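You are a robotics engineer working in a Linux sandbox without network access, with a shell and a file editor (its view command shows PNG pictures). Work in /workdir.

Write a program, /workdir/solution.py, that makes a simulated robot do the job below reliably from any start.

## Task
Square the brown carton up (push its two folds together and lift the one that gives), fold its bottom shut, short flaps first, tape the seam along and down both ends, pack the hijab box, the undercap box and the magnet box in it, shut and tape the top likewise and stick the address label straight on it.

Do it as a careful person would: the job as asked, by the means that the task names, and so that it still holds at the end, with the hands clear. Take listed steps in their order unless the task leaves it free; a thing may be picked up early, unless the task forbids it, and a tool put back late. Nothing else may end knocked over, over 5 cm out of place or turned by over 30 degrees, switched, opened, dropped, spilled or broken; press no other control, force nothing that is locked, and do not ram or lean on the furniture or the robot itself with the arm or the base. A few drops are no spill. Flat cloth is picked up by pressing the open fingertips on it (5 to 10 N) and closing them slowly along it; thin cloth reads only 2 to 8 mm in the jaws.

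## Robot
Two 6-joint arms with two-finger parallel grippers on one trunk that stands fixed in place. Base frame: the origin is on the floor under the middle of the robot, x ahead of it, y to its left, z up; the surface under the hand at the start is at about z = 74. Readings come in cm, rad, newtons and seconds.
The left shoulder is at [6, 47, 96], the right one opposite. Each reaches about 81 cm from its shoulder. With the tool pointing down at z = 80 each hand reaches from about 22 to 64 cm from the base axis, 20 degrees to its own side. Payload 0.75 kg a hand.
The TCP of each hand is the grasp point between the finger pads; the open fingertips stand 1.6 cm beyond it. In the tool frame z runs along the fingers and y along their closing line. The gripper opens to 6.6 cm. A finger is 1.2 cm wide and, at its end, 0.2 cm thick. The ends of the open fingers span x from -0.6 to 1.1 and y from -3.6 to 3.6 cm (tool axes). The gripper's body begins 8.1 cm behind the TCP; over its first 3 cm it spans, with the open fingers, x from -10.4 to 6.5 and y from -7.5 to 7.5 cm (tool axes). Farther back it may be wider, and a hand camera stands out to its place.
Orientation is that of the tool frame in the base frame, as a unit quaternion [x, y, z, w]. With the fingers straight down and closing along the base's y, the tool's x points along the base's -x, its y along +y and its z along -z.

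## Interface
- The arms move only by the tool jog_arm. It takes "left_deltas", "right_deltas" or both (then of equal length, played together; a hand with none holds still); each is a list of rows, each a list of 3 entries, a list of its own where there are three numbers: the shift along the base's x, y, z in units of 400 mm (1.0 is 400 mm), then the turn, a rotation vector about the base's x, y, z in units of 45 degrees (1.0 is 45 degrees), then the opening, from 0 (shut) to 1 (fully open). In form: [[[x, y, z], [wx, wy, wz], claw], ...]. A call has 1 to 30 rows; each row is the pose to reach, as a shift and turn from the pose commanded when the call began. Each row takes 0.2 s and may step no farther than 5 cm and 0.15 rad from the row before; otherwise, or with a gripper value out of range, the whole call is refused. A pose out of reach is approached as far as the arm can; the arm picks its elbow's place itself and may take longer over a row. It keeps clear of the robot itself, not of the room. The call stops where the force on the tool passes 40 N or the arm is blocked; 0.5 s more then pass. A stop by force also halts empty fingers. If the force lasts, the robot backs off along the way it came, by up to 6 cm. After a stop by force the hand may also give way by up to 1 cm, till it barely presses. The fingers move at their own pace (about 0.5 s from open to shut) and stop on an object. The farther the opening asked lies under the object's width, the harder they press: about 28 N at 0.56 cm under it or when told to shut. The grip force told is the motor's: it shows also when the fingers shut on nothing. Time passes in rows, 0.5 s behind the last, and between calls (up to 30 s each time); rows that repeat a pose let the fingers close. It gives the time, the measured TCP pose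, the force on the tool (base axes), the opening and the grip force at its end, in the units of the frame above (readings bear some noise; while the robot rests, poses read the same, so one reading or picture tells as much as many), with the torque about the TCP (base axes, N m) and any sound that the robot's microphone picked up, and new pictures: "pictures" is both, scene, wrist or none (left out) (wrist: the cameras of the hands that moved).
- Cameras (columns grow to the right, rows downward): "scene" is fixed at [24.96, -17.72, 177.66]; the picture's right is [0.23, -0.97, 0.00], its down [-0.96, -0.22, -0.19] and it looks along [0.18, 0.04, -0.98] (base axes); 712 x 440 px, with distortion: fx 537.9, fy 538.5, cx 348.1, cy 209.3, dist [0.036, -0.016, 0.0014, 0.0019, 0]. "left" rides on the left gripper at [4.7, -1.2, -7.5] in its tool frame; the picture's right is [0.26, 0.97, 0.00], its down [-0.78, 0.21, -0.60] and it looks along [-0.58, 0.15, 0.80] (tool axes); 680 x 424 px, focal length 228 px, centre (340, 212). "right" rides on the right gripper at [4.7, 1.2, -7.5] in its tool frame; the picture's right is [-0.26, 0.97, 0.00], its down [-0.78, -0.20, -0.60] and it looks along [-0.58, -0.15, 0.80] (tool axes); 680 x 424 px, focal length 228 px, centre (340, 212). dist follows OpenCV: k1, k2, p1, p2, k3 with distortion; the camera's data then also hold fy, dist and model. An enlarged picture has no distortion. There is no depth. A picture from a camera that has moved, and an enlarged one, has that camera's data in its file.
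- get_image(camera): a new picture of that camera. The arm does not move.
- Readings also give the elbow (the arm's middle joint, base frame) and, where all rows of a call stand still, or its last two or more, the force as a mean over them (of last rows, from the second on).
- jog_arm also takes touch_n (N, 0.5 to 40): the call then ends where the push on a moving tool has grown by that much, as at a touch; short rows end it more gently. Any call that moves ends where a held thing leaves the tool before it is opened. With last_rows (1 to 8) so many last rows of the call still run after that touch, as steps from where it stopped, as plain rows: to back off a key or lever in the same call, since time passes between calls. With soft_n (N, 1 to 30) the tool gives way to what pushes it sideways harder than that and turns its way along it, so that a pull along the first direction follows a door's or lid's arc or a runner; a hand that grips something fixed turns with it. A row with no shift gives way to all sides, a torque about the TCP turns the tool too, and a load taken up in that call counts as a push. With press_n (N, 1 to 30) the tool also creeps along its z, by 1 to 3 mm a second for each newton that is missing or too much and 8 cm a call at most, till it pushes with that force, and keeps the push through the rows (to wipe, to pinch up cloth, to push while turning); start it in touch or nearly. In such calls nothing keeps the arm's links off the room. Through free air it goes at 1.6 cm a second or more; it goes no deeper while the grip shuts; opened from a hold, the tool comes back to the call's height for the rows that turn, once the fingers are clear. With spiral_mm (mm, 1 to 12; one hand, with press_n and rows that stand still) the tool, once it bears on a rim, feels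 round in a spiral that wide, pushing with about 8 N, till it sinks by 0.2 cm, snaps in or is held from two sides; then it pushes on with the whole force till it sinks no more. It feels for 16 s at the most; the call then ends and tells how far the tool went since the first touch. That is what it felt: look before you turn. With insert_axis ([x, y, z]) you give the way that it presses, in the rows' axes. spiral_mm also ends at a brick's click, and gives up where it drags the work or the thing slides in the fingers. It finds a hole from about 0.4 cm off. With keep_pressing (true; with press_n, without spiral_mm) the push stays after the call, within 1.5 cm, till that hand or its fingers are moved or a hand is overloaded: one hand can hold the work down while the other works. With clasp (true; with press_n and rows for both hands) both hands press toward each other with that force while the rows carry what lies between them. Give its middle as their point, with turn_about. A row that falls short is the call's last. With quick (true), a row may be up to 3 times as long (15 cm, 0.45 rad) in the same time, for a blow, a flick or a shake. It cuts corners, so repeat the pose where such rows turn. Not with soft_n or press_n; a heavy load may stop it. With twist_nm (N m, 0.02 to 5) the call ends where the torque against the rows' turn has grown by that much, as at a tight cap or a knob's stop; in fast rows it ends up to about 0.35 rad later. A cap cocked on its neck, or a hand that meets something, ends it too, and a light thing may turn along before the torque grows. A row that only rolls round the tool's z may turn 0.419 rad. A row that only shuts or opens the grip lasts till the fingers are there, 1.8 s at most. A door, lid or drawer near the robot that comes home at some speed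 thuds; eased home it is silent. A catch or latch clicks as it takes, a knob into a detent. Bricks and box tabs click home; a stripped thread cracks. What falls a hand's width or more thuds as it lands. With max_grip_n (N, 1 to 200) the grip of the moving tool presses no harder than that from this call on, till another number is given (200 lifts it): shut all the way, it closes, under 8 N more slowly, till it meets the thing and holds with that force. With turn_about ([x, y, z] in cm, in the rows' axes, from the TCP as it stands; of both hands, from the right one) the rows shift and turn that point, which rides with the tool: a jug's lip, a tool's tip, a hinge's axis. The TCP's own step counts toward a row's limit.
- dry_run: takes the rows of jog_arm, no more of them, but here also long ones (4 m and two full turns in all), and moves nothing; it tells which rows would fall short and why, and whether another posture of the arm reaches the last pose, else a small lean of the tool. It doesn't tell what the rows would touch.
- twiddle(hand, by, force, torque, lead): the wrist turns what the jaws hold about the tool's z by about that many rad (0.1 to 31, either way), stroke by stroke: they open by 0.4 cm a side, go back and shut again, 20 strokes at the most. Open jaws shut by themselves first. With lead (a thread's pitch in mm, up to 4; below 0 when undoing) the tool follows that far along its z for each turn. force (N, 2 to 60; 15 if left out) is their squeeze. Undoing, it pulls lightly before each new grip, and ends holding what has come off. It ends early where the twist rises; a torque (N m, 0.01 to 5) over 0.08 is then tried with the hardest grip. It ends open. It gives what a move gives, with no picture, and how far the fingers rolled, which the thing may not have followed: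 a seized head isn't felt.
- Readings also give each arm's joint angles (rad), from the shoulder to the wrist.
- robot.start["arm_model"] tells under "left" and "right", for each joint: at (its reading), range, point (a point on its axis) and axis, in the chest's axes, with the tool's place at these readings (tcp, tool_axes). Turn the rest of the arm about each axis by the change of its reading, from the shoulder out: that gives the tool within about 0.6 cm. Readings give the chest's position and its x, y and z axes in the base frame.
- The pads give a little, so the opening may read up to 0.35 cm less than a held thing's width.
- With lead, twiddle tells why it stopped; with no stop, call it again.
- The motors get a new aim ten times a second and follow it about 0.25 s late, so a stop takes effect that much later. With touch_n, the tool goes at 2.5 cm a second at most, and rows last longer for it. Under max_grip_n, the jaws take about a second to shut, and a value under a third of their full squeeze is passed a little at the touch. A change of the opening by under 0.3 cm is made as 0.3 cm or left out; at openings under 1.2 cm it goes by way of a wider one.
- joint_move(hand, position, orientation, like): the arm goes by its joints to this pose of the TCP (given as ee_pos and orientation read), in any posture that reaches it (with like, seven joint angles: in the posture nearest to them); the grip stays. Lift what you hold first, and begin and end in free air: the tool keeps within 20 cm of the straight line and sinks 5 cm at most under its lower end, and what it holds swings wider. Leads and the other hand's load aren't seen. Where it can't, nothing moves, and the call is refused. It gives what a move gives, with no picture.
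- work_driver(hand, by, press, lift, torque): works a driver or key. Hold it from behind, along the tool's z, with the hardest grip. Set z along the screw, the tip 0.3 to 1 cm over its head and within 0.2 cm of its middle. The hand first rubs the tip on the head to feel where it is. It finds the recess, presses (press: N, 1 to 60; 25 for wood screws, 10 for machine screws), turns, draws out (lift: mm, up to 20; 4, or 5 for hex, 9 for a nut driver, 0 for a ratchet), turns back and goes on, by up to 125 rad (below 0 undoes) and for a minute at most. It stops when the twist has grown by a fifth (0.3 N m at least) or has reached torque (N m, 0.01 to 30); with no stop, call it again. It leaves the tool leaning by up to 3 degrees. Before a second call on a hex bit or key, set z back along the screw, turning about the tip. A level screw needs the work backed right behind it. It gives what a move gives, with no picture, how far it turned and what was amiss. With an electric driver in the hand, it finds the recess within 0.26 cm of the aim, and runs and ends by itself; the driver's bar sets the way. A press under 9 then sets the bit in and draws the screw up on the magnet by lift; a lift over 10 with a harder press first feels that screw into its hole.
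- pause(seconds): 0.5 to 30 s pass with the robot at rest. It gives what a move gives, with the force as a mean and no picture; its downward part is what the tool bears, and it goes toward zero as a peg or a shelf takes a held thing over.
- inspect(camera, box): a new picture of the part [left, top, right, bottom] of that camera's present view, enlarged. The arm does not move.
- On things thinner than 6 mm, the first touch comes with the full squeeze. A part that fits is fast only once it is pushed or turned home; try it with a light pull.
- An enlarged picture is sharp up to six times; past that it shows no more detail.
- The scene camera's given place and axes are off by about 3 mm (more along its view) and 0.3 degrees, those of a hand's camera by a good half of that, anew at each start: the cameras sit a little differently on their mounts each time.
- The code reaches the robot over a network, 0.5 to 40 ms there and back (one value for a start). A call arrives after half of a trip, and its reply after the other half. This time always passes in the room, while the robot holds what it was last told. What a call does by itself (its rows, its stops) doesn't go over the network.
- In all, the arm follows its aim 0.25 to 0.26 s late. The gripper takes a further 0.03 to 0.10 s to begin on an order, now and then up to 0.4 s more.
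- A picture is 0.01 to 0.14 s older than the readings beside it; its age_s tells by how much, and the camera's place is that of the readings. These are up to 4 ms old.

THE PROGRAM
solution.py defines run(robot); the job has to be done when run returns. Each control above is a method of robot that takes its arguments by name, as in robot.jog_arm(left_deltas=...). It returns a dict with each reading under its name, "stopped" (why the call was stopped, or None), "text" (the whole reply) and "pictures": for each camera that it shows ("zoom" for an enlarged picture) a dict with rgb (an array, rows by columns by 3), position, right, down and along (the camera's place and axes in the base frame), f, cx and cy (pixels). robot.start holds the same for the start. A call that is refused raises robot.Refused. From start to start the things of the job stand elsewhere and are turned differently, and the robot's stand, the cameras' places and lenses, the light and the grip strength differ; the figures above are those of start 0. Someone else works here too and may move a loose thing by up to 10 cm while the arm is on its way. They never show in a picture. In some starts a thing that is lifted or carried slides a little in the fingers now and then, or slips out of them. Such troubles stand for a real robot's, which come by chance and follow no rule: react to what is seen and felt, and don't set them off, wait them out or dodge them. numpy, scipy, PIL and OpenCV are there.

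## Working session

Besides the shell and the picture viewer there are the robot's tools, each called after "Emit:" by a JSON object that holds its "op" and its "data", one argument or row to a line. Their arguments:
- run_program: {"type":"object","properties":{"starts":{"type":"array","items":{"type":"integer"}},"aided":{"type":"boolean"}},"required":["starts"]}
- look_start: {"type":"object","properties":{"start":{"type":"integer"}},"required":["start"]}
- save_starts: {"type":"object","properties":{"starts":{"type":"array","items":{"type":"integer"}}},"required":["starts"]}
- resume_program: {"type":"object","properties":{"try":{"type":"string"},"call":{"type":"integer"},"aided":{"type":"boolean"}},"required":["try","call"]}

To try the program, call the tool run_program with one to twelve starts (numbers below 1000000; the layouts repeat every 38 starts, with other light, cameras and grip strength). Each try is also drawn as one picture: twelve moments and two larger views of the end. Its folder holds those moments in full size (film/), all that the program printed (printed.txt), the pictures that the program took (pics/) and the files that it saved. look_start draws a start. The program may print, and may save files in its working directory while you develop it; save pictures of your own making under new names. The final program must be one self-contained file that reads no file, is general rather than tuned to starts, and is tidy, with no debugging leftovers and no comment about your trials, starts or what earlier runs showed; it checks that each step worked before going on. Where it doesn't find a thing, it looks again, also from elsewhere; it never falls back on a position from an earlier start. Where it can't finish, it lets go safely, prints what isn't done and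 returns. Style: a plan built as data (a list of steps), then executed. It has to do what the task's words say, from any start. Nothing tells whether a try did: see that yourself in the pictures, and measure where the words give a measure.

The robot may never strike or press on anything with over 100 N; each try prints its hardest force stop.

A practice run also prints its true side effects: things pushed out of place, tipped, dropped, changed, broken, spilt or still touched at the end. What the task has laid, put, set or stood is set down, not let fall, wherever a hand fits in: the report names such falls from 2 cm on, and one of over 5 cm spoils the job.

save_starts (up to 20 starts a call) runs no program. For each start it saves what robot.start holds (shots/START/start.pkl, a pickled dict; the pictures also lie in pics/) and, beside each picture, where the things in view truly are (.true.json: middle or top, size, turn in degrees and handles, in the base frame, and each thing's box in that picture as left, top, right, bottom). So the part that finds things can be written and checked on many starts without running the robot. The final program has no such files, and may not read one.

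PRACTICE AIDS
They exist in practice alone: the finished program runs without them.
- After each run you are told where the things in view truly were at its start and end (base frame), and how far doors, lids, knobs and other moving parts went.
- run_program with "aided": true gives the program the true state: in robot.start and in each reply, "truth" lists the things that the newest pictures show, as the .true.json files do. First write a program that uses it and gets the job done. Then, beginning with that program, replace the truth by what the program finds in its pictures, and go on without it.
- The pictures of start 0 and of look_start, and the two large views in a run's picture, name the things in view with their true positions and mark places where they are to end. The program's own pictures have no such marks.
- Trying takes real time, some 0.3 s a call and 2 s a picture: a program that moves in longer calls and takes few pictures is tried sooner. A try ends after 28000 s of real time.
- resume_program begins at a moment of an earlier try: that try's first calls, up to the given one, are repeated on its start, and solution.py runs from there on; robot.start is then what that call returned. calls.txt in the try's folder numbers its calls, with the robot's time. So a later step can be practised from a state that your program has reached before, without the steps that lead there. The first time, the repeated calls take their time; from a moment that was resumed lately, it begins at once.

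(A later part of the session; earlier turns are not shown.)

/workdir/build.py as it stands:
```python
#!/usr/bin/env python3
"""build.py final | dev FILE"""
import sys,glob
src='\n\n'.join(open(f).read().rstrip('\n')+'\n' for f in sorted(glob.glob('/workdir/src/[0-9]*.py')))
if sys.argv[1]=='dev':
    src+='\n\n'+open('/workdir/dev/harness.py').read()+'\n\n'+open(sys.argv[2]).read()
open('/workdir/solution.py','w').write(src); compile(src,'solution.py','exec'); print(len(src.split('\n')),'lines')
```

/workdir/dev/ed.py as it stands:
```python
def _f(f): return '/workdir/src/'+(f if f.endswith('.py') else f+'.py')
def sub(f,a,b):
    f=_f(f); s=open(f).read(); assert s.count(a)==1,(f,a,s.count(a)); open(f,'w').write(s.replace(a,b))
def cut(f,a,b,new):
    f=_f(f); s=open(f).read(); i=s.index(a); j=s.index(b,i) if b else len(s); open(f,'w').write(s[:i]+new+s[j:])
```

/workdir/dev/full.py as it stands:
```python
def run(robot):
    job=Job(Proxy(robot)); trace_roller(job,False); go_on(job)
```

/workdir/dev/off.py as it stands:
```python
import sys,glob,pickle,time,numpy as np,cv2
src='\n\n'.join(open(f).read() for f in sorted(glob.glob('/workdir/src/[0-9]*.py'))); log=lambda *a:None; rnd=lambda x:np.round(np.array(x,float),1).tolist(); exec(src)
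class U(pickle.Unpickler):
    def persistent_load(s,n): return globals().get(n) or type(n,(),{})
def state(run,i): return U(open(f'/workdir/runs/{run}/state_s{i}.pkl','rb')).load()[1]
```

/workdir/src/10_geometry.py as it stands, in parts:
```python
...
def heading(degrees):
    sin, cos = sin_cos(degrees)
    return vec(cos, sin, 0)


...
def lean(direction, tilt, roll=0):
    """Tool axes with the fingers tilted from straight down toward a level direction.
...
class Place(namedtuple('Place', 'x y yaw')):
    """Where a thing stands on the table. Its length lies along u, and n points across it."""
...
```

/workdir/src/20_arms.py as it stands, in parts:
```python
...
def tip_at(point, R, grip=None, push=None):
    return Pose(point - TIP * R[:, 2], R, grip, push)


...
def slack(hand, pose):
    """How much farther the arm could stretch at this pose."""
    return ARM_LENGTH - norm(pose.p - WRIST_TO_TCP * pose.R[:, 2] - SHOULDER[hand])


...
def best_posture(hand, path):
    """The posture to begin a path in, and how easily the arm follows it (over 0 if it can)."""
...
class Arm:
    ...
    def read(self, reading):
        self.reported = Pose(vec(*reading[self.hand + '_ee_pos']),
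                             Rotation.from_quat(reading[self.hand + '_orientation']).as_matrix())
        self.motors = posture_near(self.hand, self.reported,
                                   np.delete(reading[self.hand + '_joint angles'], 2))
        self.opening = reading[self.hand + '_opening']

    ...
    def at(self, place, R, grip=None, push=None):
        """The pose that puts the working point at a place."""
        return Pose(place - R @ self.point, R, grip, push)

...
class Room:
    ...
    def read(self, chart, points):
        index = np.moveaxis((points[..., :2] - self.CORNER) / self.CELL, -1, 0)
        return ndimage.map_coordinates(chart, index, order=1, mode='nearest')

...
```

```bash
cd /workdir; ./lg 185_start26 200 | sed -n '/>> 5/,/>> 7/p' | cut -c1-200 | head -50; cat src/60_tape.py
```

```text
>> 5 fold the long bottom flaps call 187 t=369
   stand ([42.2 -5.5 -58.7] (-6 85 0 90 0)) TRUE [42.1 -5.8 -60] {fbf: -1 rbf: 92 rw: 92 lw: 92 ftf: 1 lbf: 94} (86.6 90)
   confirm [-0 0.1 0] -1 0.54 0.54
   stand ([42.1 -5.2 -57.5] (np.float64(-6) 85 54 90 0)) TRUE [41.9 -5.5 -58] {fbf: 2 rbf: 92 rw: 91 lw: 91 bbf: 53 ftf: 1 lbf: 94} (86.6 90)
   confirm [0 -0.1 0] 0 0.49 0.48
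   !! call 220 stopped in row 1 (left hand): the arm was blocked (hand on something outside) 
   stand ([41.5 -5.1 -58.8] (np.float64(-6) 85 54 90 0)) TRUE [41 -4.8 -58] {fbf: 1 rbf: 92 rw: 87 lw: 87 bbf: 53 lbf: 93 ftf: 1} (86.6 90)
XX call 227 Trouble(the long flaps do not fold down) fold_long_flaps:1927
   stand ([41.5 -5.1 -58.7] (np.float64(-6) 85 54 90 0)) TRUE [41 -4.8 -58] {fbf: 1 rbf: 92 rw: 87 lw: 87 bbf: 53 lbf: 93 ftf: 1} (86.6 90)
   confirm [0.2 0.2 0] 0 0.55 0.53
   stand ([41.8 -4.8 -61.1] (np.float64(50) 90 np.float64(54) 90 0)) TRUE [41.5 -4.4 -61] {fbf: 53 rbf: 92 rw: 88 lw: 88 lbf: 93 bbf: 53} (86.6 90)
>> 6 tape the bottom call 249 t=476
   stand ([41.8 -4.8 -61.3] (50 90 54 90 0)) TRUE [41.5 -4.4 -61] {fbf: 53 rbf: 92 rw: 88 lw: 88 lbf: 93 bbf: 53} (86.6 90)
   confirm [-0 0.4 0] 1 0.63 0.63
   squeeze 5 missing -1.2 F [-2.5 5 0.7] [3 -5.4 -0.6] lag [-0.1 0.6] give 0.06 0.46
   squeeze 3.7 missing 0.1 F [-1.4 3.1 0.3] [2.4 -4.3 -0.9] lag [-0.1 0.6] give 0.06 0.46
   stand ([42.4 -15.7 -46.9] (50 90 54 90 0)) TRUE [42 -15.5 -46] {fbf: 53 rbf: 92 rw: 87 bbf: 53 lbf: 93 ftf: -1} (86.6 90)
   grip 10.1 2.3
   grip 32.4 2.19
   gun hold True [0.8 0 -0.2] 0.4 2.19
   gun_sits_well True TRUE droop 0 centre [0.4 0.5 3.1] handle [-9 -1.4 3]
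XX call 280 Trouble(the left arm cannot reach that) travel:524 < reach:545 < run_tape:2221 < tape_seam:2317
   gun hold True [0.8 0 -0.3] 0.1 2.19
   gun_sits_well True TRUE droop 0 centre [0.4 0.5 2.9] handle [-8.9 -1.4 3]
   grip 10.2 2.21
   grip 0 5.89
   stand ([42.4 -15.8 -46.9] (50 90 50 90 0)) TRUE [42 -15.5 -46] {fbf: 53 rbf: 92 rw: 87 bbf: 53 lbf: 93 ftf: -1 lw: 87} (86.6 90)
   grip 8.6 2.28
   !! call 304 stopped in row 14 (right hand): the held thing left the tool 
   grip 2.4 0
   gun hold False [0 0 0] 0 0
   gun_sits_well False TRUE droop 26 centre [0.9 -3 -7.8] handle [-6.9 -6.8 -11.6]
   grip 0 5.98
   grip 9.5 2.25
   grip 32.7 2.19
   gun hold True [0.9 0 -0.3] -0.2 2.19
   gun_sits_well True TRUE droop 0 centre [0.5 0.5 3.1] handle [-8.8 -1.5 3.1]
XX call 325 Trouble(the left arm cannot reach that) travel:524 < reach:545 < run_tape:2221 < tape_seam:2317
   gun hold True [0.9 0 -0.3] 0.1 2.19
   gun_sits_well True TRUE droop 0 centre [0.4 0.5 2.9] handle [-8.9 -1.4 2.9]
   grip 10.5 2.21
   grip 0 5.91
   stand ([42.4 -15.8 -46.4] (50 90 50 90 0)) TRUE [42 -15.5 -46] {fbf: 53 rbf: 92 rw: 87 bbf: 53 lbf: 93 ftf: -1 lw: 87} (86.6 90)
   grip 9.6 2.28
   grip 32.8 2.19
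   gun hold True [0.7 0 -0.2] 0.4 2.19
   gun_sits_well True TRUE droop 1 centre [0.6 0.5 3.1] handle [-8.7 -1.4 3]
   confirm [0.3 0.3 0] -1 0.61 0.6
   gun hold True [0.7 0 -0.3] 0.1 2.19
   gun_sits_well True TRUE droop 2 centre [0.4 -0.2 2.3] handle [-8.9 -2 2]
# --------------------------------------------------------------------------------------------
# Taping
# --------------------------------------------------------------------------------------------

# The right hand's pose in the gun's axes as it takes the handle. Friction alone does not keep the
# heavy head up, so the gun is let tip between the fingers until its handle rests against the hand.
GUN_GRASP = Pose(vec(-3.4, -1.8, 2.3), lean(X, 7, 180))
GUN_HOLD = Pose(vec(-3.95, -1.8, 1.75), lean(X, 49, 180))
GUN_TOE = vec(16, 0, 0)
LOOSE_GRIP, FULL_GRIP = 10, 200
GUN_WEIGHT = 4.5
GUN_EXTENT = np.array([(along, across, up) for up in (0, 2 * GUN_MIDDLE) for along, across in
                       ((-15.5, -1.8), (-9, -1.8), (0, 5), (8, 5.5), (16, 0), (16, -6.5), (8, -6.5))])
ROLLER_RADIUS = 1.2
TAPE_WIDTH, TAIL = 4.8, 4.5

# On the seam the gun leans toward the robot until the roller's near end bears right under the
# fingers. More upright, it would rock from one flap onto the other and stop laying tape.
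SEAM_LEAN, WALL_LEAN = 12, 2

# The degrees by which the handle has twisted for each cm that it has forced the fingers apart.
PRYING = 35


def taping_place(job):
    return Place(max(37.0, job.room.edge + 7), -15.5, -47)


def tipping_path(place, slid=ZERO):
    """The right hand's way from the lying gun's handle up, with the gun's head left on the table.

    The gun is turned a little about the handle if the wrist needs that.
    """
    def path(twist):
        handle, axes = place.world(GUN_GRASP.p + slid), turn(Z, twist) @ place.axes
        spoke = GUN_GRASP.p + slid - GUN_TOE
        return [Pose(handle + axes @ (turn(Y, angle) @ spoke - spoke),
                     axes @ turn(Y, -min(13, angle / 2)) @ GUN_GRASP.R) for angle in range(0, 43, 7)]

    return max(map(path, (0, 3.5, -3.5, 7, -7)), key=lambda poses: min(0.0, best_posture('right', poses)[1]))


def holds_gun(job):
    return 1.5 < job.right.opening < 4.0


def note_gun_hold(job, hold):
    job.gun_hold = hold
    roller, centre, extent = ((points - hold.p) @ hold.R for points in
                              (GUN_ROLLER, vec(2, 0, GUN_MIDDLE), GUN_EXTENT))
    job.right.carry(roller, GUN_WEIGHT, centre, extent)


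def seen_gun_hold(view, pose):
    """The TCP's pose in the gun's axes for which handle and hub cover most red and least else, or None."""
    handle = np.vstack([slab((-10, -1.8), (-2.85, -0.75), GUN_MIDDLE + up) for up in (-1.3, 1.3)])
    red = ndimage.grey_closing(view.likeness(DEEP_RED)[::2, ::2], size=(9, 9)) - 0.5

    def merit(hold):
        mask = np.zeros(red.shape, np.uint8)
        for corners in (handle, lying_gun()[1]):
            pixels = np.clip(8 * view.project(seen_on(corners, hold, pose)), -1e5, 1e5)
            cv2.fillConvexPoly(mask, cv2.convexHull(pixels.astype(np.int32)), 1, shift=4)
        return float(red[mask > 0].sum()) / red.size

    hold, score = best_hold(GUN_HOLD, merit, range(-4, 3), (-1, 0, 1), np.arange(-15, 46, 7.5))
    return hold if score > 0.008 else None


def gun_sits_well(job, slide=1.3, swing=9):
    """Looks how the gun sits between the fingers. Tells whether it can be worked with like that."""
    hold = seen_gun_hold(job.wrist_view(job.right), job.right.pose) or job.gun_hold
    log('   gun hold', hold is not job.gun_hold, rnd(hold.p - GUN_HOLD.p), rnd(np.degrees(rotvec(hold.R @ GUN_HOLD.R.T))[1]), job.right.opening)
    note_gun_hold(job, hold)
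    return holds_gun(job) and same_hold(hold, GUN_HOLD, slide, swing)


def take_gun(job):
    body, arm = job.body, job.right
    for _ in range(5):
        find_gun(job)
        path = tipping_path(job.gun)
        body.reach(arm, moved(path[0], 14 * Z)._replace(grip=0.9), *path)
        body.shift(arm, -7 * Z)
        body.settle(arm)
        seen = fit_gun(job.wrist_view(arm), job.gun, 2, 6)
        if seen and seen.near(job.gun, 1.5, 5, 360):
            body.go(arm, path[0], speed=1.5)
            body.settle(arm)
            body.go(arm, Pose(grip=0), hold=14, max_grip_n=LOOSE_GRIP)
            note_gun_hold(job, GUN_HOLD)
            job.gun_home = job.gun_home or job.gun
            body.go(arm, *path, speed=1, hold=3, may_stop=True)
            body.go(arm, Pose(), hold=3, max_grip_n=FULL_GRIP)
            if gun_sits_well(job):
                body.shift(arm, 9 * Z - 6 * X, speed=2)
                return
            if not holds_gun(job):
                leave_gun(job)
            elif job.gun.near(job.gun_home, 3, 15, 360):
                lay_gun_down(job, job.gun)
            else:
                body.shift(arm, 5 * Z, speed=1.5)
                put_gun_back(job)
        else:
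            body.shift(arm, 10 * Z)
    raise Trouble('the tape gun does not come up')


def lay_gun_down(job, place):
    """Sets the gun's head on the table, lets it swing flat between the fingers and lets go."""
    body, arm = job.body, job.right
    path = tipping_path(place, job.gun_hold.p - GUN_HOLD.p)[::-1]
    body.go(arm, *path[:3], speed=1, may_stop=True)
    body.go(arm, *path[3:], speed=1, may_stop=True, max_grip_n=LOOSE_GRIP)
    job.gun = place
    leave_gun(job)


def leave_gun(job):
    body, arm = job.body, job.right
    arm.empty()
    job.gun_hold = None
    body.go(arm, arm.pose, Pose(grip=0.9), hold=2, max_grip_n=FULL_GRIP)
    body.go(arm, moved(arm.goal, -8 * arm.goal.R[:, 2]), moved(arm.goal, 20 * Z))


def put_gun_back(job):
    """Lays the gun down where it was taken from."""
    body, arm, path = job.body, job.right, tipping_path(job.gun_home)[::-1]
    body.reach(arm, moved(path[0], 9 * Z - 6 * X), *path)
    gun_sits_well(job)
    body.go(arm, moved(path[0], 2 * Z), speed=2)
    body.settle(arm)
    lay_gun_down(job, job.gun_home)


def tidy_gun_away(job):
    """Sees to it that the gun lies where it was taken from."""
    for _ in range(3):
        find_gun(job)
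        if job.gun.near(job.gun_home, 3, 15, 360):
            job.gun_home = None
            return
        take_gun(job)
        put_gun_back(job)
    raise Trouble('the tape gun is not back in its place')


class Roller:
    """The gun's roller, feeling its way over the carton.

    Points are in the carton's axes, from the middle of its top.
    """

    def __init__(self, job):
        self.job, self.arm, self.place, self.top = job, job.right, job.carton, job.rim + 0.2
        self.handle, self.twist, self.sense, self.cuts = self.arm.opening, 0.0, 1, 0
        self.take_face(X, 4.5, WALL_LEAN)

    def take_face(self, normal, force, leaning):
        """Sets the face to roll on next, and the force and the sideways lean to do that with."""
        self.normal, self.wanted, self.push, self.leaning, self.lead = normal, force, force - 1, leaning, ZERO

    def pose(self, tilt, point, push=ZERO):
        """The pose that puts the roller at a point, with the gun upright and its top tilted ahead."""
        place = self.place
        axes = turn(place.u, self.leaning) @ turn(place.n, -tilt) @ np.column_stack([-Z, place.u, -place.n])
        return self.arm.at(place.world(point + self.top * Z), axes @ self.job.gun_hold.R, 0,
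                           place.axes @ push)

    def force(self):
        return self.arm.force(free=self.place.n) @ self.place.axes

    def note_twist(self):
        """Follows the handle as the load twists it between the fingers. The first wall twists it ahead."""
        pried = PRYING * max(0.0, self.arm.opening - self.handle)
        if self.normal[0] < 1 and pried < 1.2:
            self.sense = -1
        self.arm.point = turn(self.job.gun_hold.R[2], self.sense * pried - self.twist) @ self.arm.point
        self.twist = self.sense * pried

    def at(self):
        return self.place.local(self.arm.place()) - self.top * Z

    def learn(self, error):
        """Notes that the roller is farther than it was taken to be by that much."""
        self.arm.point = self.arm.point + self.place.axes @ error @ self.arm.pose.R

    def go(self, tilt, point, push=ZERO):
        self.job.body.go(self.arm, self.pose(tilt, point + self.lead, push), speed=1.2, spin=0.06)
        self.cuts += self.job.body.heard.count('snap')
        if not holds_gun(self.job):
            raise Trouble('the tape gun has slipped out of the fingers')
        self.note_twist()
        return point - self.at()

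    def hover(self, tilt, point):
        """Comes to a point in the air, against the pull of the tape."""
        for _ in range(4):
            off = self.go(tilt, point)
            self.lead = np.clip(self.lead + 0.8 * off, -2.5, 2.5)
            if norm(off) < 0.5:
                return

    def sight(self):
        """Learns how far aside the roller is from the tape that runs to it, as the scene camera shows it."""
        along, across, up = self.at()
        guess = self.place.shifted(along, across)
        band = plate(vec(-ROLLER_RADIUS, -TAPE_WIDTH / 2, self.top + up),
                     vec(-ROLLER_RADIUS, TAPE_WIDTH / 2, self.top + up), vec(4.7, 0, 3))
        rims = [band[[0, 1]], band[[1, 2]], band[[3, 0]]]
        seen, score = Edges(self.job.zoom(guess.at(2, 0, self.top), 9)).fit(rims, guess, 3, 3)
        log('   sight score', round(score, 2), rnd(guess.local(seen.at())), round(seen.yaw - guess.yaw, 1))
        if score > 0.4:
            self.learn(guess.local(seen.at()) * Y)

    def press(self, tilt, point):
        """Rolls on to a point on the face, never back, and presses on it as hard as the fingers allow.

        The roller is steered toward the near side only: the other way, the gun would fold between the fingers.
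        """
        normal, ahead, cuts = self.normal, np.cross(self.normal, Y), self.cuts
        self.lead = self.lead - (self.lead @ normal) * normal
        for _ in range(5):
            point = point + max(0.0, (self.at() - point) @ ahead) * ahead
            off, force = self.go(tilt, point, -self.push * normal), self.force() @ normal
            deep, give = off @ normal, self.arm.give(self.place.axes @ normal)
            self.lead = np.clip(self.lead + 0.6 * (off - deep * normal), -2.5, (2.5, self.lead[1], 2.5))
            self.lead -= min(0.0, self.lead @ ahead) * ahead
            bears = force > 0.45 * self.wanted or self.twist * normal[0] > 1
            if self.cuts > cuts:
                return
            if not bears:
                self.learn(0.6 * normal)
                continue
            missing = min(self.wanted - force, (6 - abs(self.twist)) / 2)
            self.learn(np.clip(deep, -0.6, 0.6) * normal)
            self.push = float(np.clip(self.push + missing - np.clip(deep, -0.6, 0.6) / give,
                                      0.7 * self.wanted, 1.5 * self.wanted))
            if missing < 0.25 * self.wanted and norm(off) < 1.2:
                return
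        if not bears:
            raise Trouble('the tape gun does not bear on the carton')
        if norm(off) > 2.5:
            raise Trouble('the tape gun is caught on the carton')

    def roll_off(self, tilt, up):
        """Rolls on along the top until the roller sinks over its edge, which tells where that is."""
        for along in np.arange(1 - END, -3.5 - END, -1):
            if self.go(tilt, vec(along, -0.3, up), -0.75 * self.push * Z)[2] > 0.35:
                self.place = self.place.shifted(np.clip(self.at()[0] + END + 0.8, -1.8, 1.2))
                return


def easiest(hand, options):
    """The first of these paths that an arm follows easily, or else the easiest."""
    return max(options, key=lambda path: min(0.05, best_posture(hand, path)[1]))


def holding_paths(place, top):
    """The left hand's ways onto both long flaps near their end, and from there onto the far one."""
    def path(first, second):
        both, far = place.at(-6.5, 0, top), place.at(-3, 5.9, top)
        ahead, aside = lean(place.u, first), lean(heading(place.yaw - 55), second)
        return [tip_at(both + 12 * Z - 3 * place.u, ahead, 1), tip_at(both, ahead, 1),
                tip_at(both + 5 * Z - 3 * place.u, ahead, 0),
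                tip_at(far + 5 * Z - 6 * place.u + 2 * place.n, aside, 0), tip_at(far, aside, 0)]

    return easiest('left', [path(*tilts) for tilts in ((45, 50), (30, 35), (30, 25), (20, 20))])


def press_down(job, arm, pose, force):
    job.body.go(arm, moved(pose, 1.5 * Z)._replace(push=-4 * Z), speed=1.5)
    job.body.go(arm, pose._replace(push=-force * Z), speed=1)


def run_tape(job):
    """Holds the long flaps shut and draws one strip up one end, along the seam and down the other."""
    body, left, right, roller = job.body, job.left, job.right, Roller(job)
    holding, out = holding_paths(job.carton, roller.top), END + ROLLER_RADIUS
    riding = ROLLER_RADIUS + TAPE_WIDTH / 2 * sin_cos(SEAM_LEAN)[0]
    body.reach(left, *holding)
    confirm_carton(job)
    body.go(left, moved(holding[1], 7.5 * Z))
    body.settle(left)
    press_down(job, left, holding[1], 10)
    body.reach(right, *(roller.pose(tilt, vec(along, 0, up)) for tilt, along, up in (
        (-32, out + 3, 5), (-32, out, -TAIL), (3, 8, 1.2), (3, -9, 1.2), (56, -out, 1.2), (32, -out, -TAIL))))
    if not gun_sits_well(job, 2.2, 14):
        raise Trouble('the tape gun has slid in the fingers')
    roller.hover(-32, vec(out + 3, 0, 1))
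    roller.sight()
    roller.hover(-32, vec(out + 2.2, 0, -TAIL))
    for up in (-TAIL, -3.2, -1.4):
        roller.press(-32, vec(out, 0, up))
    roller.take_face(Z, 7.5, SEAM_LEAN)
    roller.go(-28, vec(out + 0.3, 0.3, 3))
    roller.hover(0, vec(END - 3, 0.6, 3))
    for along, across in ((END - 3, 0.6), (5.5, 0.3), (2.8, 0.1)):
        roller.press(3, vec(along, across, riding))
    body.go(left, moved(holding[1], Z)._replace(push=ZERO), *holding[2:4], moved(holding[4], 3 * Z))
    body.settle(left)
    press_down(job, left, holding[4], 10)
    for along in np.linspace(0, 2.2 - END, 4):
        roller.press(3, vec(along, along / 30, riding))
    roller.roll_off(3, riding)
    roller.take_face(-X, 4.8, WALL_LEAN)
    roller.go(10, vec(-out - 1.5, 0, 3))
    roller.hover(50, vec(-out - 1.5, 0, 2))
    roller.hover(56, vec(-out - 1.5, 0, -2.5))
    cuts = roller.cuts
    for tilt, up in ((56, -2.5), (55, -4), (53, -5.2), (46, -5.7), (39, -6), (33, -6.3), (28, -6.5)):
        roller.press(tilt, vec(-out, 0, up))
        if roller.cuts > cuts:
            break
    roller.go(tilt, roller.at() - 2.5 * X)
    body.shift(right, 14 * Z, speed=2)
    body.go(left, moved(holding[4], Z)._replace(push=ZERO), moved(holding[3], 4 * Z))
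    job.stand_clear(arms=[left])
    job.flaps = SHUT


def tape_signs(view, place, line):
    """Along a line on the carton: where its middle is more orange than the card to both sides,
    where it is glossy, and where the dark line of a bare seam shows."""
    def colours(across):
        points = place.world(line + np.multiply.outer(across, Y)[:, None])
        return np.stack([view.sample(view.log[..., channel], points) for channel in range(3)])

    middle = colours(np.linspace(-1.3, 1.3, 53))
    red, green, blue = np.median(middle, axis=1, keepdims=True) - colours(vec(-4.8, 4.8))
    groove = ndimage.grey_closing(middle[0], size=(15, 1)) - middle[0]
    glossy = (red > -0.03) & (np.abs([red, green, blue]).max(axis=0) > 0.06)
    return (red - blue > 0.14).all(axis=0), glossy.all(axis=0), groove.max(axis=0) > 0.07


def tape_round_end(view, place, rim, side):
    """Tells whether tape runs unbroken from the top round an end's edge and down its wall."""
    edge = vec(side * END, 0, rim + 0.2)
    orange, glossy, seam = tape_signs(view, place, np.linspace(edge - 4 * side * X, edge, 20))
    wall = tape_signs(view, place, np.linspace(edge - 0.7 * Z, edge - 3 * Z, 12))[0]
    log('   tape end', *(''.join('.#'[int(c)] for c in x) for x in (orange | glossy, seam, wall)))
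    return (seam & ~orange & ~glossy).mean() < 0.18 and wall.mean() > 0.6


def tape_down_ends(job):
    """Looks at both ends with the hands' cameras. Tells whether tape runs down them."""
    place = job.carton

    def looking(side):
        ways = [heading(bearing(side * place.u) + swing) for swing in (0, 20, -20, 40, -40)]
        return easiest('left' if side > 0 else 'right', [
            [tip_at(place.at(-side * END, 0, job.rim + 5) - 7 * way, lean(way, 30), 1)] for way in ways])[0]

    job.body.travel([each_side(job, looking)])
    job.body.settle(job.left, job.right)
    return all(tape_round_end(job.wrist_view(arm), place, job.rim, MIRROR[arm.hand]) for arm in job.body.arms)


def tape_on_seam(view, place, rim):
    orange, glossy, seam = tape_signs(view, place, np.linspace((1.5 - END, 0, rim + 0.2),
                                                               (END - 1.5, 0, rim + 0.2), 40))
    log('   tape', *(''.join('.#'[int(c)] for c in x) for x in (orange | glossy, seam)))
    return (orange | glossy).mean() > 0.3 and seam.mean() < 0.06


def is_taped(job):
    find_carton(job)
    return tape_on_seam(job.zoom(job.carton.at(up=job.rim), 15), job.carton, job.rim) and tape_down_ends(job)


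def tape_seam(job):
    if job.flaps == SHUT and is_taped(job):
        return
    job.flaps = AJAR
    shift_carton(job, taping_place(job), 1.5, 3)
    take_gun(job)
    run_tape(job)
    put_gun_back(job)
    if not is_taped(job):
        raise Trouble('the tape does not cover the seam and both ends')
```

```bash
cd /workdir; cat > dev/t51.py <<'E'
exec(open('/workdir/dev/off.py').read())
def path(place,top,first, second):
        both, far = place.at(-6.5, 0, top), place.at(-3, 5.9, top)
        ahead, aside = lean(place.u, first), lean(heading(place.yaw - 55), second)
        return [tip_at(both + 12 * Z - 3 * place.u, ahead, 1), tip_at(both, ahead, 1),
                tip_at(both + 5 * Z - 3 * place.u, ahead, 0),
                tip_at(far + 5 * Z - 6 * place.u + 2 * place.n, aside, 0), tip_at(far, aside, 0)]
for place in (Place(37,-15.5,-47),Place(38.4,-16.5,-45),Place(42.4,-15.8,-47),Place(43.4,-16.5,-45),Place(42,-14,-47)):
  for top in (17.85,10.65):
    print(place,top)
    for t in ((45,50),(45,60),(55,62),(50,68),(30,35),(20,20)):
        p=path(place,top,*t)
        print('  ',t,round(best_posture('left',p)[1],2),[round(slack('left',x),1) for x in p])
E
python dev/t51.py | sed 's/np.float64//g'; sed -n 1,149p src/20_arms.py
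```

```text
Place(x=37, y=-15.5, yaw=-47) 17.85
   (45, 50) 0.19 [8.6, 10.1, 11.3, 10.0, 5.4]
   (45, 60) 0.14 [8.6, 10.1, 11.3, 11.9, 7.0]
   (55, 62) -1.1 [11.8, 12.8, 14.3, 12.3, 7.3]
   (50, 68) -0.04 [10.2, 11.5, 12.8, 13.2, 8.0]
   (30, 35) -0.14 [3.4, 5.2, 6.3, 6.5, 2.1]
   (20, 20) -0.52 [-0.1, 1.7, 2.8, 2.6, -1.7]
Place(x=37, y=-15.5, yaw=-47) 10.65
   (45, 50) 0.05 [11.4, 11.1, 13.2, 11.6, 6.2]
   (45, 60) -0.02 [11.4, 11.1, 13.2, 13.1, 7.5]
   (55, 62) -1.06 [14.3, 13.5, 15.8, 13.4, 7.6]
   (50, 68) -1.12 [12.9, 12.4, 14.6, 14.0, 8.1]
   (30, 35) -0.01 [6.4, 6.7, 8.5, 8.6, 3.4]
   (20, 20) -0.37 [2.9, 3.3, 5.0, 4.9, -0.2]
Place(x=38.4, y=-16.5, yaw=-45) 17.85
   (45, 50) 0.09 [7.0, 8.4, 9.6, 9.1, 4.4]
   (45, 60) 0.15 [7.0, 8.4, 9.6, 11.1, 6.1]
   (55, 62) -0.04 [10.2, 11.1, 12.5, 11.5, 6.4]
   (50, 68) -0.02 [8.6, 9.8, 11.1, 12.4, 7.1]
   (30, 35) -0.25 [1.9, 3.6, 4.7, 5.5, 1.0]
   (20, 20) -0.64 [-1.6, 0.2, 1.2, 1.5, -2.9]
Place(x=38.4, y=-16.5, yaw=-45) 10.65
   (45, 50) 0.07 [9.7, 9.4, 11.4, 10.7, 5.2]
   (45, 60) -0.02 [9.7, 9.4, 11.4, 12.3, 6.5]
   (55, 62) -1.03 [12.6, 11.7, 14.0, 12.5, 6.7]
   (50, 68) -1.08 [11.2, 10.7, 12.8, 13.2, 7.2]
   (30, 35) -0.13 [4.8, 5.0, 6.8, 7.5, 2.2]
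   (20, 20) -0.5 [1.3, 1.7, 3.4, 3.7, -1.5]
Place(x=42.4, y=-15.8, yaw=-47) 17.85
   (45, 50) -0.21 [6.6, 7.8, 9.2, 6.0, 1.4]
   (45, 60) -0.05 [6.6, 7.8, 9.2, 7.8, 3.0]
   (55, 62) -0.03 [9.9, 10.6, 12.3, 8.1, 3.2]
   (50, 68) 0.04 [8.3, 9.3, 10.8, 8.9, 3.9]
   (30, 35) -0.5 [1.3, 2.9, 4.1, 2.9, -1.5]
   (20, 20) -0.86 [-2.3, -0.7, 0.5, -0.7, -5.1]
Place(x=42.4, y=-15.8, yaw=-47) 10.65
   (45, 50) -0.13 [9.3, 8.9, 11.0, 7.5, 2.2]
   (45, 60) -0.02 [9.3, 8.9, 11.0, 8.9, 3.3]
   (55, 62) -1.14 [12.3, 11.3, 13.7, 9.1, 3.5]
   (50, 68) -1.18 [10.9, 10.1, 12.4, 9.6, 3.9]
   (30, 35) -0.39 [4.2, 4.3, 6.2, 4.8, -0.4]
   (20, 20) -0.72 [0.6, 0.8, 2.6, 1.4, -3.7]
Place(x=43.4, y=-16.5, yaw=-45) 17.85
   (45, 50) -0.26 [5.4, 6.5, 8.0, 5.6, 0.9]
   (45, 60) -0.1 [5.4, 6.5, 8.0, 7.5, 2.5]
   (55, 62) -0.07 [8.6, 9.3, 10.9, 7.8, 2.8]
   (50, 68) -0.0 [7.1, 8.0, 9.5, 8.6, 3.5]
   (30, 35) -0.57 [0.2, 1.7, 2.9, 2.3, -2.2]
   (20, 20) -0.93 [-3.4, -1.9, -0.7, -1.4, -5.8]
Place(x=43.4, y=-16.5, yaw=-45) 10.65
   (45, 50) -0.18 [8.0, 7.6, 9.7, 7.1, 1.7]
   (45, 60) -0.06 [8.0, 7.6, 9.7, 8.6, 2.9]
   (55, 62) -1.11 [11.0, 9.9, 12.4, 8.8, 3.1]
   (50, 68) -1.14 [9.6, 8.8, 11.1, 9.4, 3.5]
   (30, 35) -0.45 [3.0, 3.0, 4.9, 4.2, -1.0]
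   (20, 20) -0.8 [-0.6, -0.4, 1.4, 0.7, -4.5]
Place(x=42, y=-14, yaw=-47) 17.85
   (45, 50) -0.06 [8.3, 9.6, 11.0, 7.5, 2.9]
   (45, 60) 0.09 [8.3, 9.6, 11.0, 9.2, 4.4]
   (55, 62) -0.04 [11.6, 12.4, 14.0, 9.5, 4.7]
   (50, 68) 0.04 [10.0, 11.0, 12.5, 10.3, 5.3]
   (30, 35) -0.35 [2.9, 4.6, 5.8, 4.3, -0.0]
   (20, 20) -0.7 [-0.7, 1.0, 2.2, 0.8, -3.5]
Place(x=42, y=-14, yaw=-47) 10.65
   (45, 50) 0.02 [11.0, 10.6, 12.8, 9.0, 3.7]
   (45, 60) 0.02 [11.0, 10.6, 12.8, 10.3, 4.8]
   (55, 62) -1.15 [14.1, 13.1, 15.5, 10.5, 5.0]
   (50, 68) -1.2 [12.6, 11.9, 14.2, 11.1, 5.4]
   (30, 35) -0.23 [5.9, 6.0, 7.9, 6.3, 1.2]
   (20, 20) -0.56 [2.2, 2.6, 4.4, 2.9, -2.1]
# --------------------------------------------------------------------------------------------
# The arms
# --------------------------------------------------------------------------------------------

TIP = 1.6
OPENING = 6.6
SHOULDER = {'left': vec(6, 47, 96), 'right': vec(6, -47, 96)}
MIRROR = {'left': -1, 'right': 1}
UPPER_ARM, FOREARM, WRIST_TO_TCP = vec(6, 0, 30), 30.0, 20.0
ARM_LENGTH = norm(UPPER_ARM) + FOREARM
JOINT_LOW = vec(-3.05, -1.81, 0.035, -3.05, -1.83, -3.05)
JOINT_HIGH = vec(3.05, 1.22, 3.10, 3.05, 2.19, 3.05)
WRIST_BEND = 4
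FOLDED = vec(0.1, -0.35, 2.0)
RAISED = vec(-0.35, 1.3)

# The joints are soft: their stiffness (N cm/rad), how far friction and gravity leave them behind
# their command (rad), and how uncertain the torques are that follow from this (N cm).
STIFFNESS = vec(6000, 26500, 22700, 1200, 4000, 1000)
DRAG = vec(2.2, 10, 6, 3.5, 4, 3) / 1000
SAG = vec(0.5, -6, -3.5, 0, 0, 0) / 1000
TORQUE_NOISE = vec(15, 250, 140, 6, 15, 5)

# A pose of the TCP, the opening (0 to 1) and the force to exert there. None keeps what was.
Pose = namedtuple('Pose', 'p R grip push', defaults=(None,) * 4)


def tip_at(point, R, grip=None, push=None):
    return Pose(point - TIP * R[:, 2], R, grip, push)


def moved(pose, shift):
    return pose._replace(p=pose.p + shift)


def about_z(angle):
    sin, cos = math.sin(angle), math.cos(angle)
    return np.array([[cos, -sin, 0], [sin, cos, 0], [0, 0, 1]])


def about_y(angle):
    sin, cos = math.sin(angle), math.cos(angle)
    return np.array([[cos, 0, sin], [0, 1, 0], [-sin, 0, cos]])


def chain(hand, q):
    """The TCP's pose at these joint angles, with each joint's axis and a point on it."""
    side, shoulder = MIRROR[hand], SHOULDER[hand]
    base = about_z(side * q[0])
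    elbow = shoulder + base @ about_y(q[1]) @ UPPER_ARM
    forearm = base @ about_y(q[1] + q[2])
    wrist = elbow + FOREARM * forearm[:, 2]
    rolled = forearm @ about_z(side * q[3])
    R = rolled @ about_y(q[4]) @ about_z(side * q[5])
    axes = [side * Z, base[:, 1], base[:, 1], side * forearm[:, 2], rolled[:, 1], side * R[:, 2]]
    points = [shoulder, shoulder, elbow, wrist, wrist, wrist]
    return Pose(wrist + WRIST_TO_TCP * R[:, 2], R), np.array(axes), np.array(points)


def jacobian(hand, q, point=ZERO):
    """How a point of the tool (tool axes) moves and turns with the joints."""
    pose, axes, points = chain(hand, q)
    return np.vstack([np.cross(axes, pose.p + pose.R @ point - points).T, axes.T])


def slack(hand, pose):
    """How much farther the arm could stretch at this pose."""
    return ARM_LENGTH - norm(pose.p - WRIST_TO_TCP * pose.R[:, 2] - SHOULDER[hand])


def within_reach(hand, pose, spare):
    """The pose, drawn toward the shoulder if the arm could not stretch that much farther."""
    inward = unit(SHOULDER[hand] - pose.p + WRIST_TO_TCP * pose.R[:, 2])
    return moved(pose, max(0.0, spare - slack(hand, pose)) * inward)


def postures(hand, pose):
    """The joint angles for a pose, with the wrist bent one way and the other."""
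    wrist = pose.p - WRIST_TO_TCP * pose.R[:, 2] - SHOULDER[hand]
    upper, crook = norm(UPPER_ARM), math.atan2(UPPER_ARM[0], UPPER_ARM[2])
    swing, side = math.atan2(wrist[1], wrist[0]), MIRROR[hand]
    bend = math.acos(min(1.0, (wrist @ wrist - upper ** 2 - FOREARM ** 2) / (2 * upper * FOREARM)))
    lift = (math.atan2(norm(wrist[:2]), wrist[2]) - crook
            - math.atan2(FOREARM * math.sin(bend), upper + FOREARM * math.cos(bend)))
    M = (about_z(swing) @ about_y(lift + bend + crook)).T @ pose.R
    roll, spin = math.atan2(M[1, 2], M[0, 2]), math.atan2(M[2, 1], -M[2, 0])
    pitch = math.acos(min(1.0, max(-1.0, M[2, 2])))
    return [vec(side * swing, lift, bend + crook, side * wrap(roll + half, math.tau), sign * pitch,
                side * wrap(spin + half, math.tau)) for sign, half in ((1, 0), (-1, math.pi))]


def posture_near(hand, pose, near):
    options = postures(hand, pose)
    for q in options:
        q[3::2] = near[3::2] + wrap(q[3::2] - near[3::2], math.tau)
    return min(options, key=lambda q: np.abs(q - near).sum())


def blend(a, b, share):
    R = matrix(share * rotvec(b.R @ a.R.T)) @ a.R
    push = None if a.push is None or b.push is None else a.push + share * (b.push - a.push)
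    return Pose(a.p + share * (b.p - a.p), R, b.grip, push)


def steps_between(a, b, length, angle):
    return max(1, math.ceil(max(norm(b.p - a.p) / length, norm(rotvec(b.R @ a.R.T)) / angle) - 1e-6))


def best_posture(hand, path):
    """The posture to begin a path in, and how easily the arm follows it (over 0 if it can)."""
    poses = [path[0]]
    for a, b in zip(path, path[1:]):
        count = steps_between(a, b, 6, 0.2)
        poses += [blend(a, b, (i + 1) / count) for i in range(count)]
    reach = (min(slack(hand, pose) for pose in poses) - 3.5) / 10
    options = []
    for first in postures(hand, path[0]):
        Q = np.array(list(itertools.accumulate(poses, lambda q, pose: posture_near(hand, pose, q),
                                               initial=first)))
        margin = min((Q - JOINT_LOW).min(), (JOINT_HIGH - Q).min(),
                     (Q[:, WRIST_BEND] * np.sign(first[WRIST_BEND])).min() - 0.1) - 0.08
        options.append((min(margin, 0.4) - 0.04 * np.abs(Q[:, 3]).mean(), margin, first))
    _, margin, first = max(options, key=lambda option: option[0])
    return first, min(reach, margin)


class Arm:
    """One arm: where it is meant to be, what it is told, and where it is."""

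    def __init__(self, hand, reading):
        self.hand, self.offsets = hand, np.zeros(6)
        self.empty()
        self.relax()
        self.read(reading)
        self.restart(min(1.0, self.opening / OPENING))

    def empty(self):
        self.carry(TIP * Z, 0.0, ZERO, np.zeros((0, 3)))

    def carry(self, point, weight, centre, extent):
        """Notes the held thing: where it works, its weight and centre, and its outer points."""
        self.point, self.weight, self.centre, self.extent = point, weight, centre, extent

    def read(self, reading):
        self.reported = Pose(vec(*reading[self.hand + '_ee_pos']),
                             Rotation.from_quat(reading[self.hand + '_orientation']).as_matrix())
        self.motors = posture_near(self.hand, self.reported,
                                   np.delete(reading[self.hand + '_joint angles'], 2))
        self.opening = reading[self.hand + '_opening']
```

```bash
cd /workdir/dev; python - <<'E'
from ed import *
sub('60_tape',"((45, 50), (30, 35), (30, 25), (20, 20))","((45, 50), (45, 56), (45, 62), (30, 35), (20, 20))")
sub('60_tape',"    return Place(max(37.0, job.room.edge + 7), -15.5, -47)","    x = max(37.0, job.room.edge + 7)\n    return Place(x, np.interp(x, (37, 42), (-15.5, -14.5)), -47)")
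E
cd ..; cp -r src src_bak14; python build.py dev dev/full.py
```

```text
3163 lines
```

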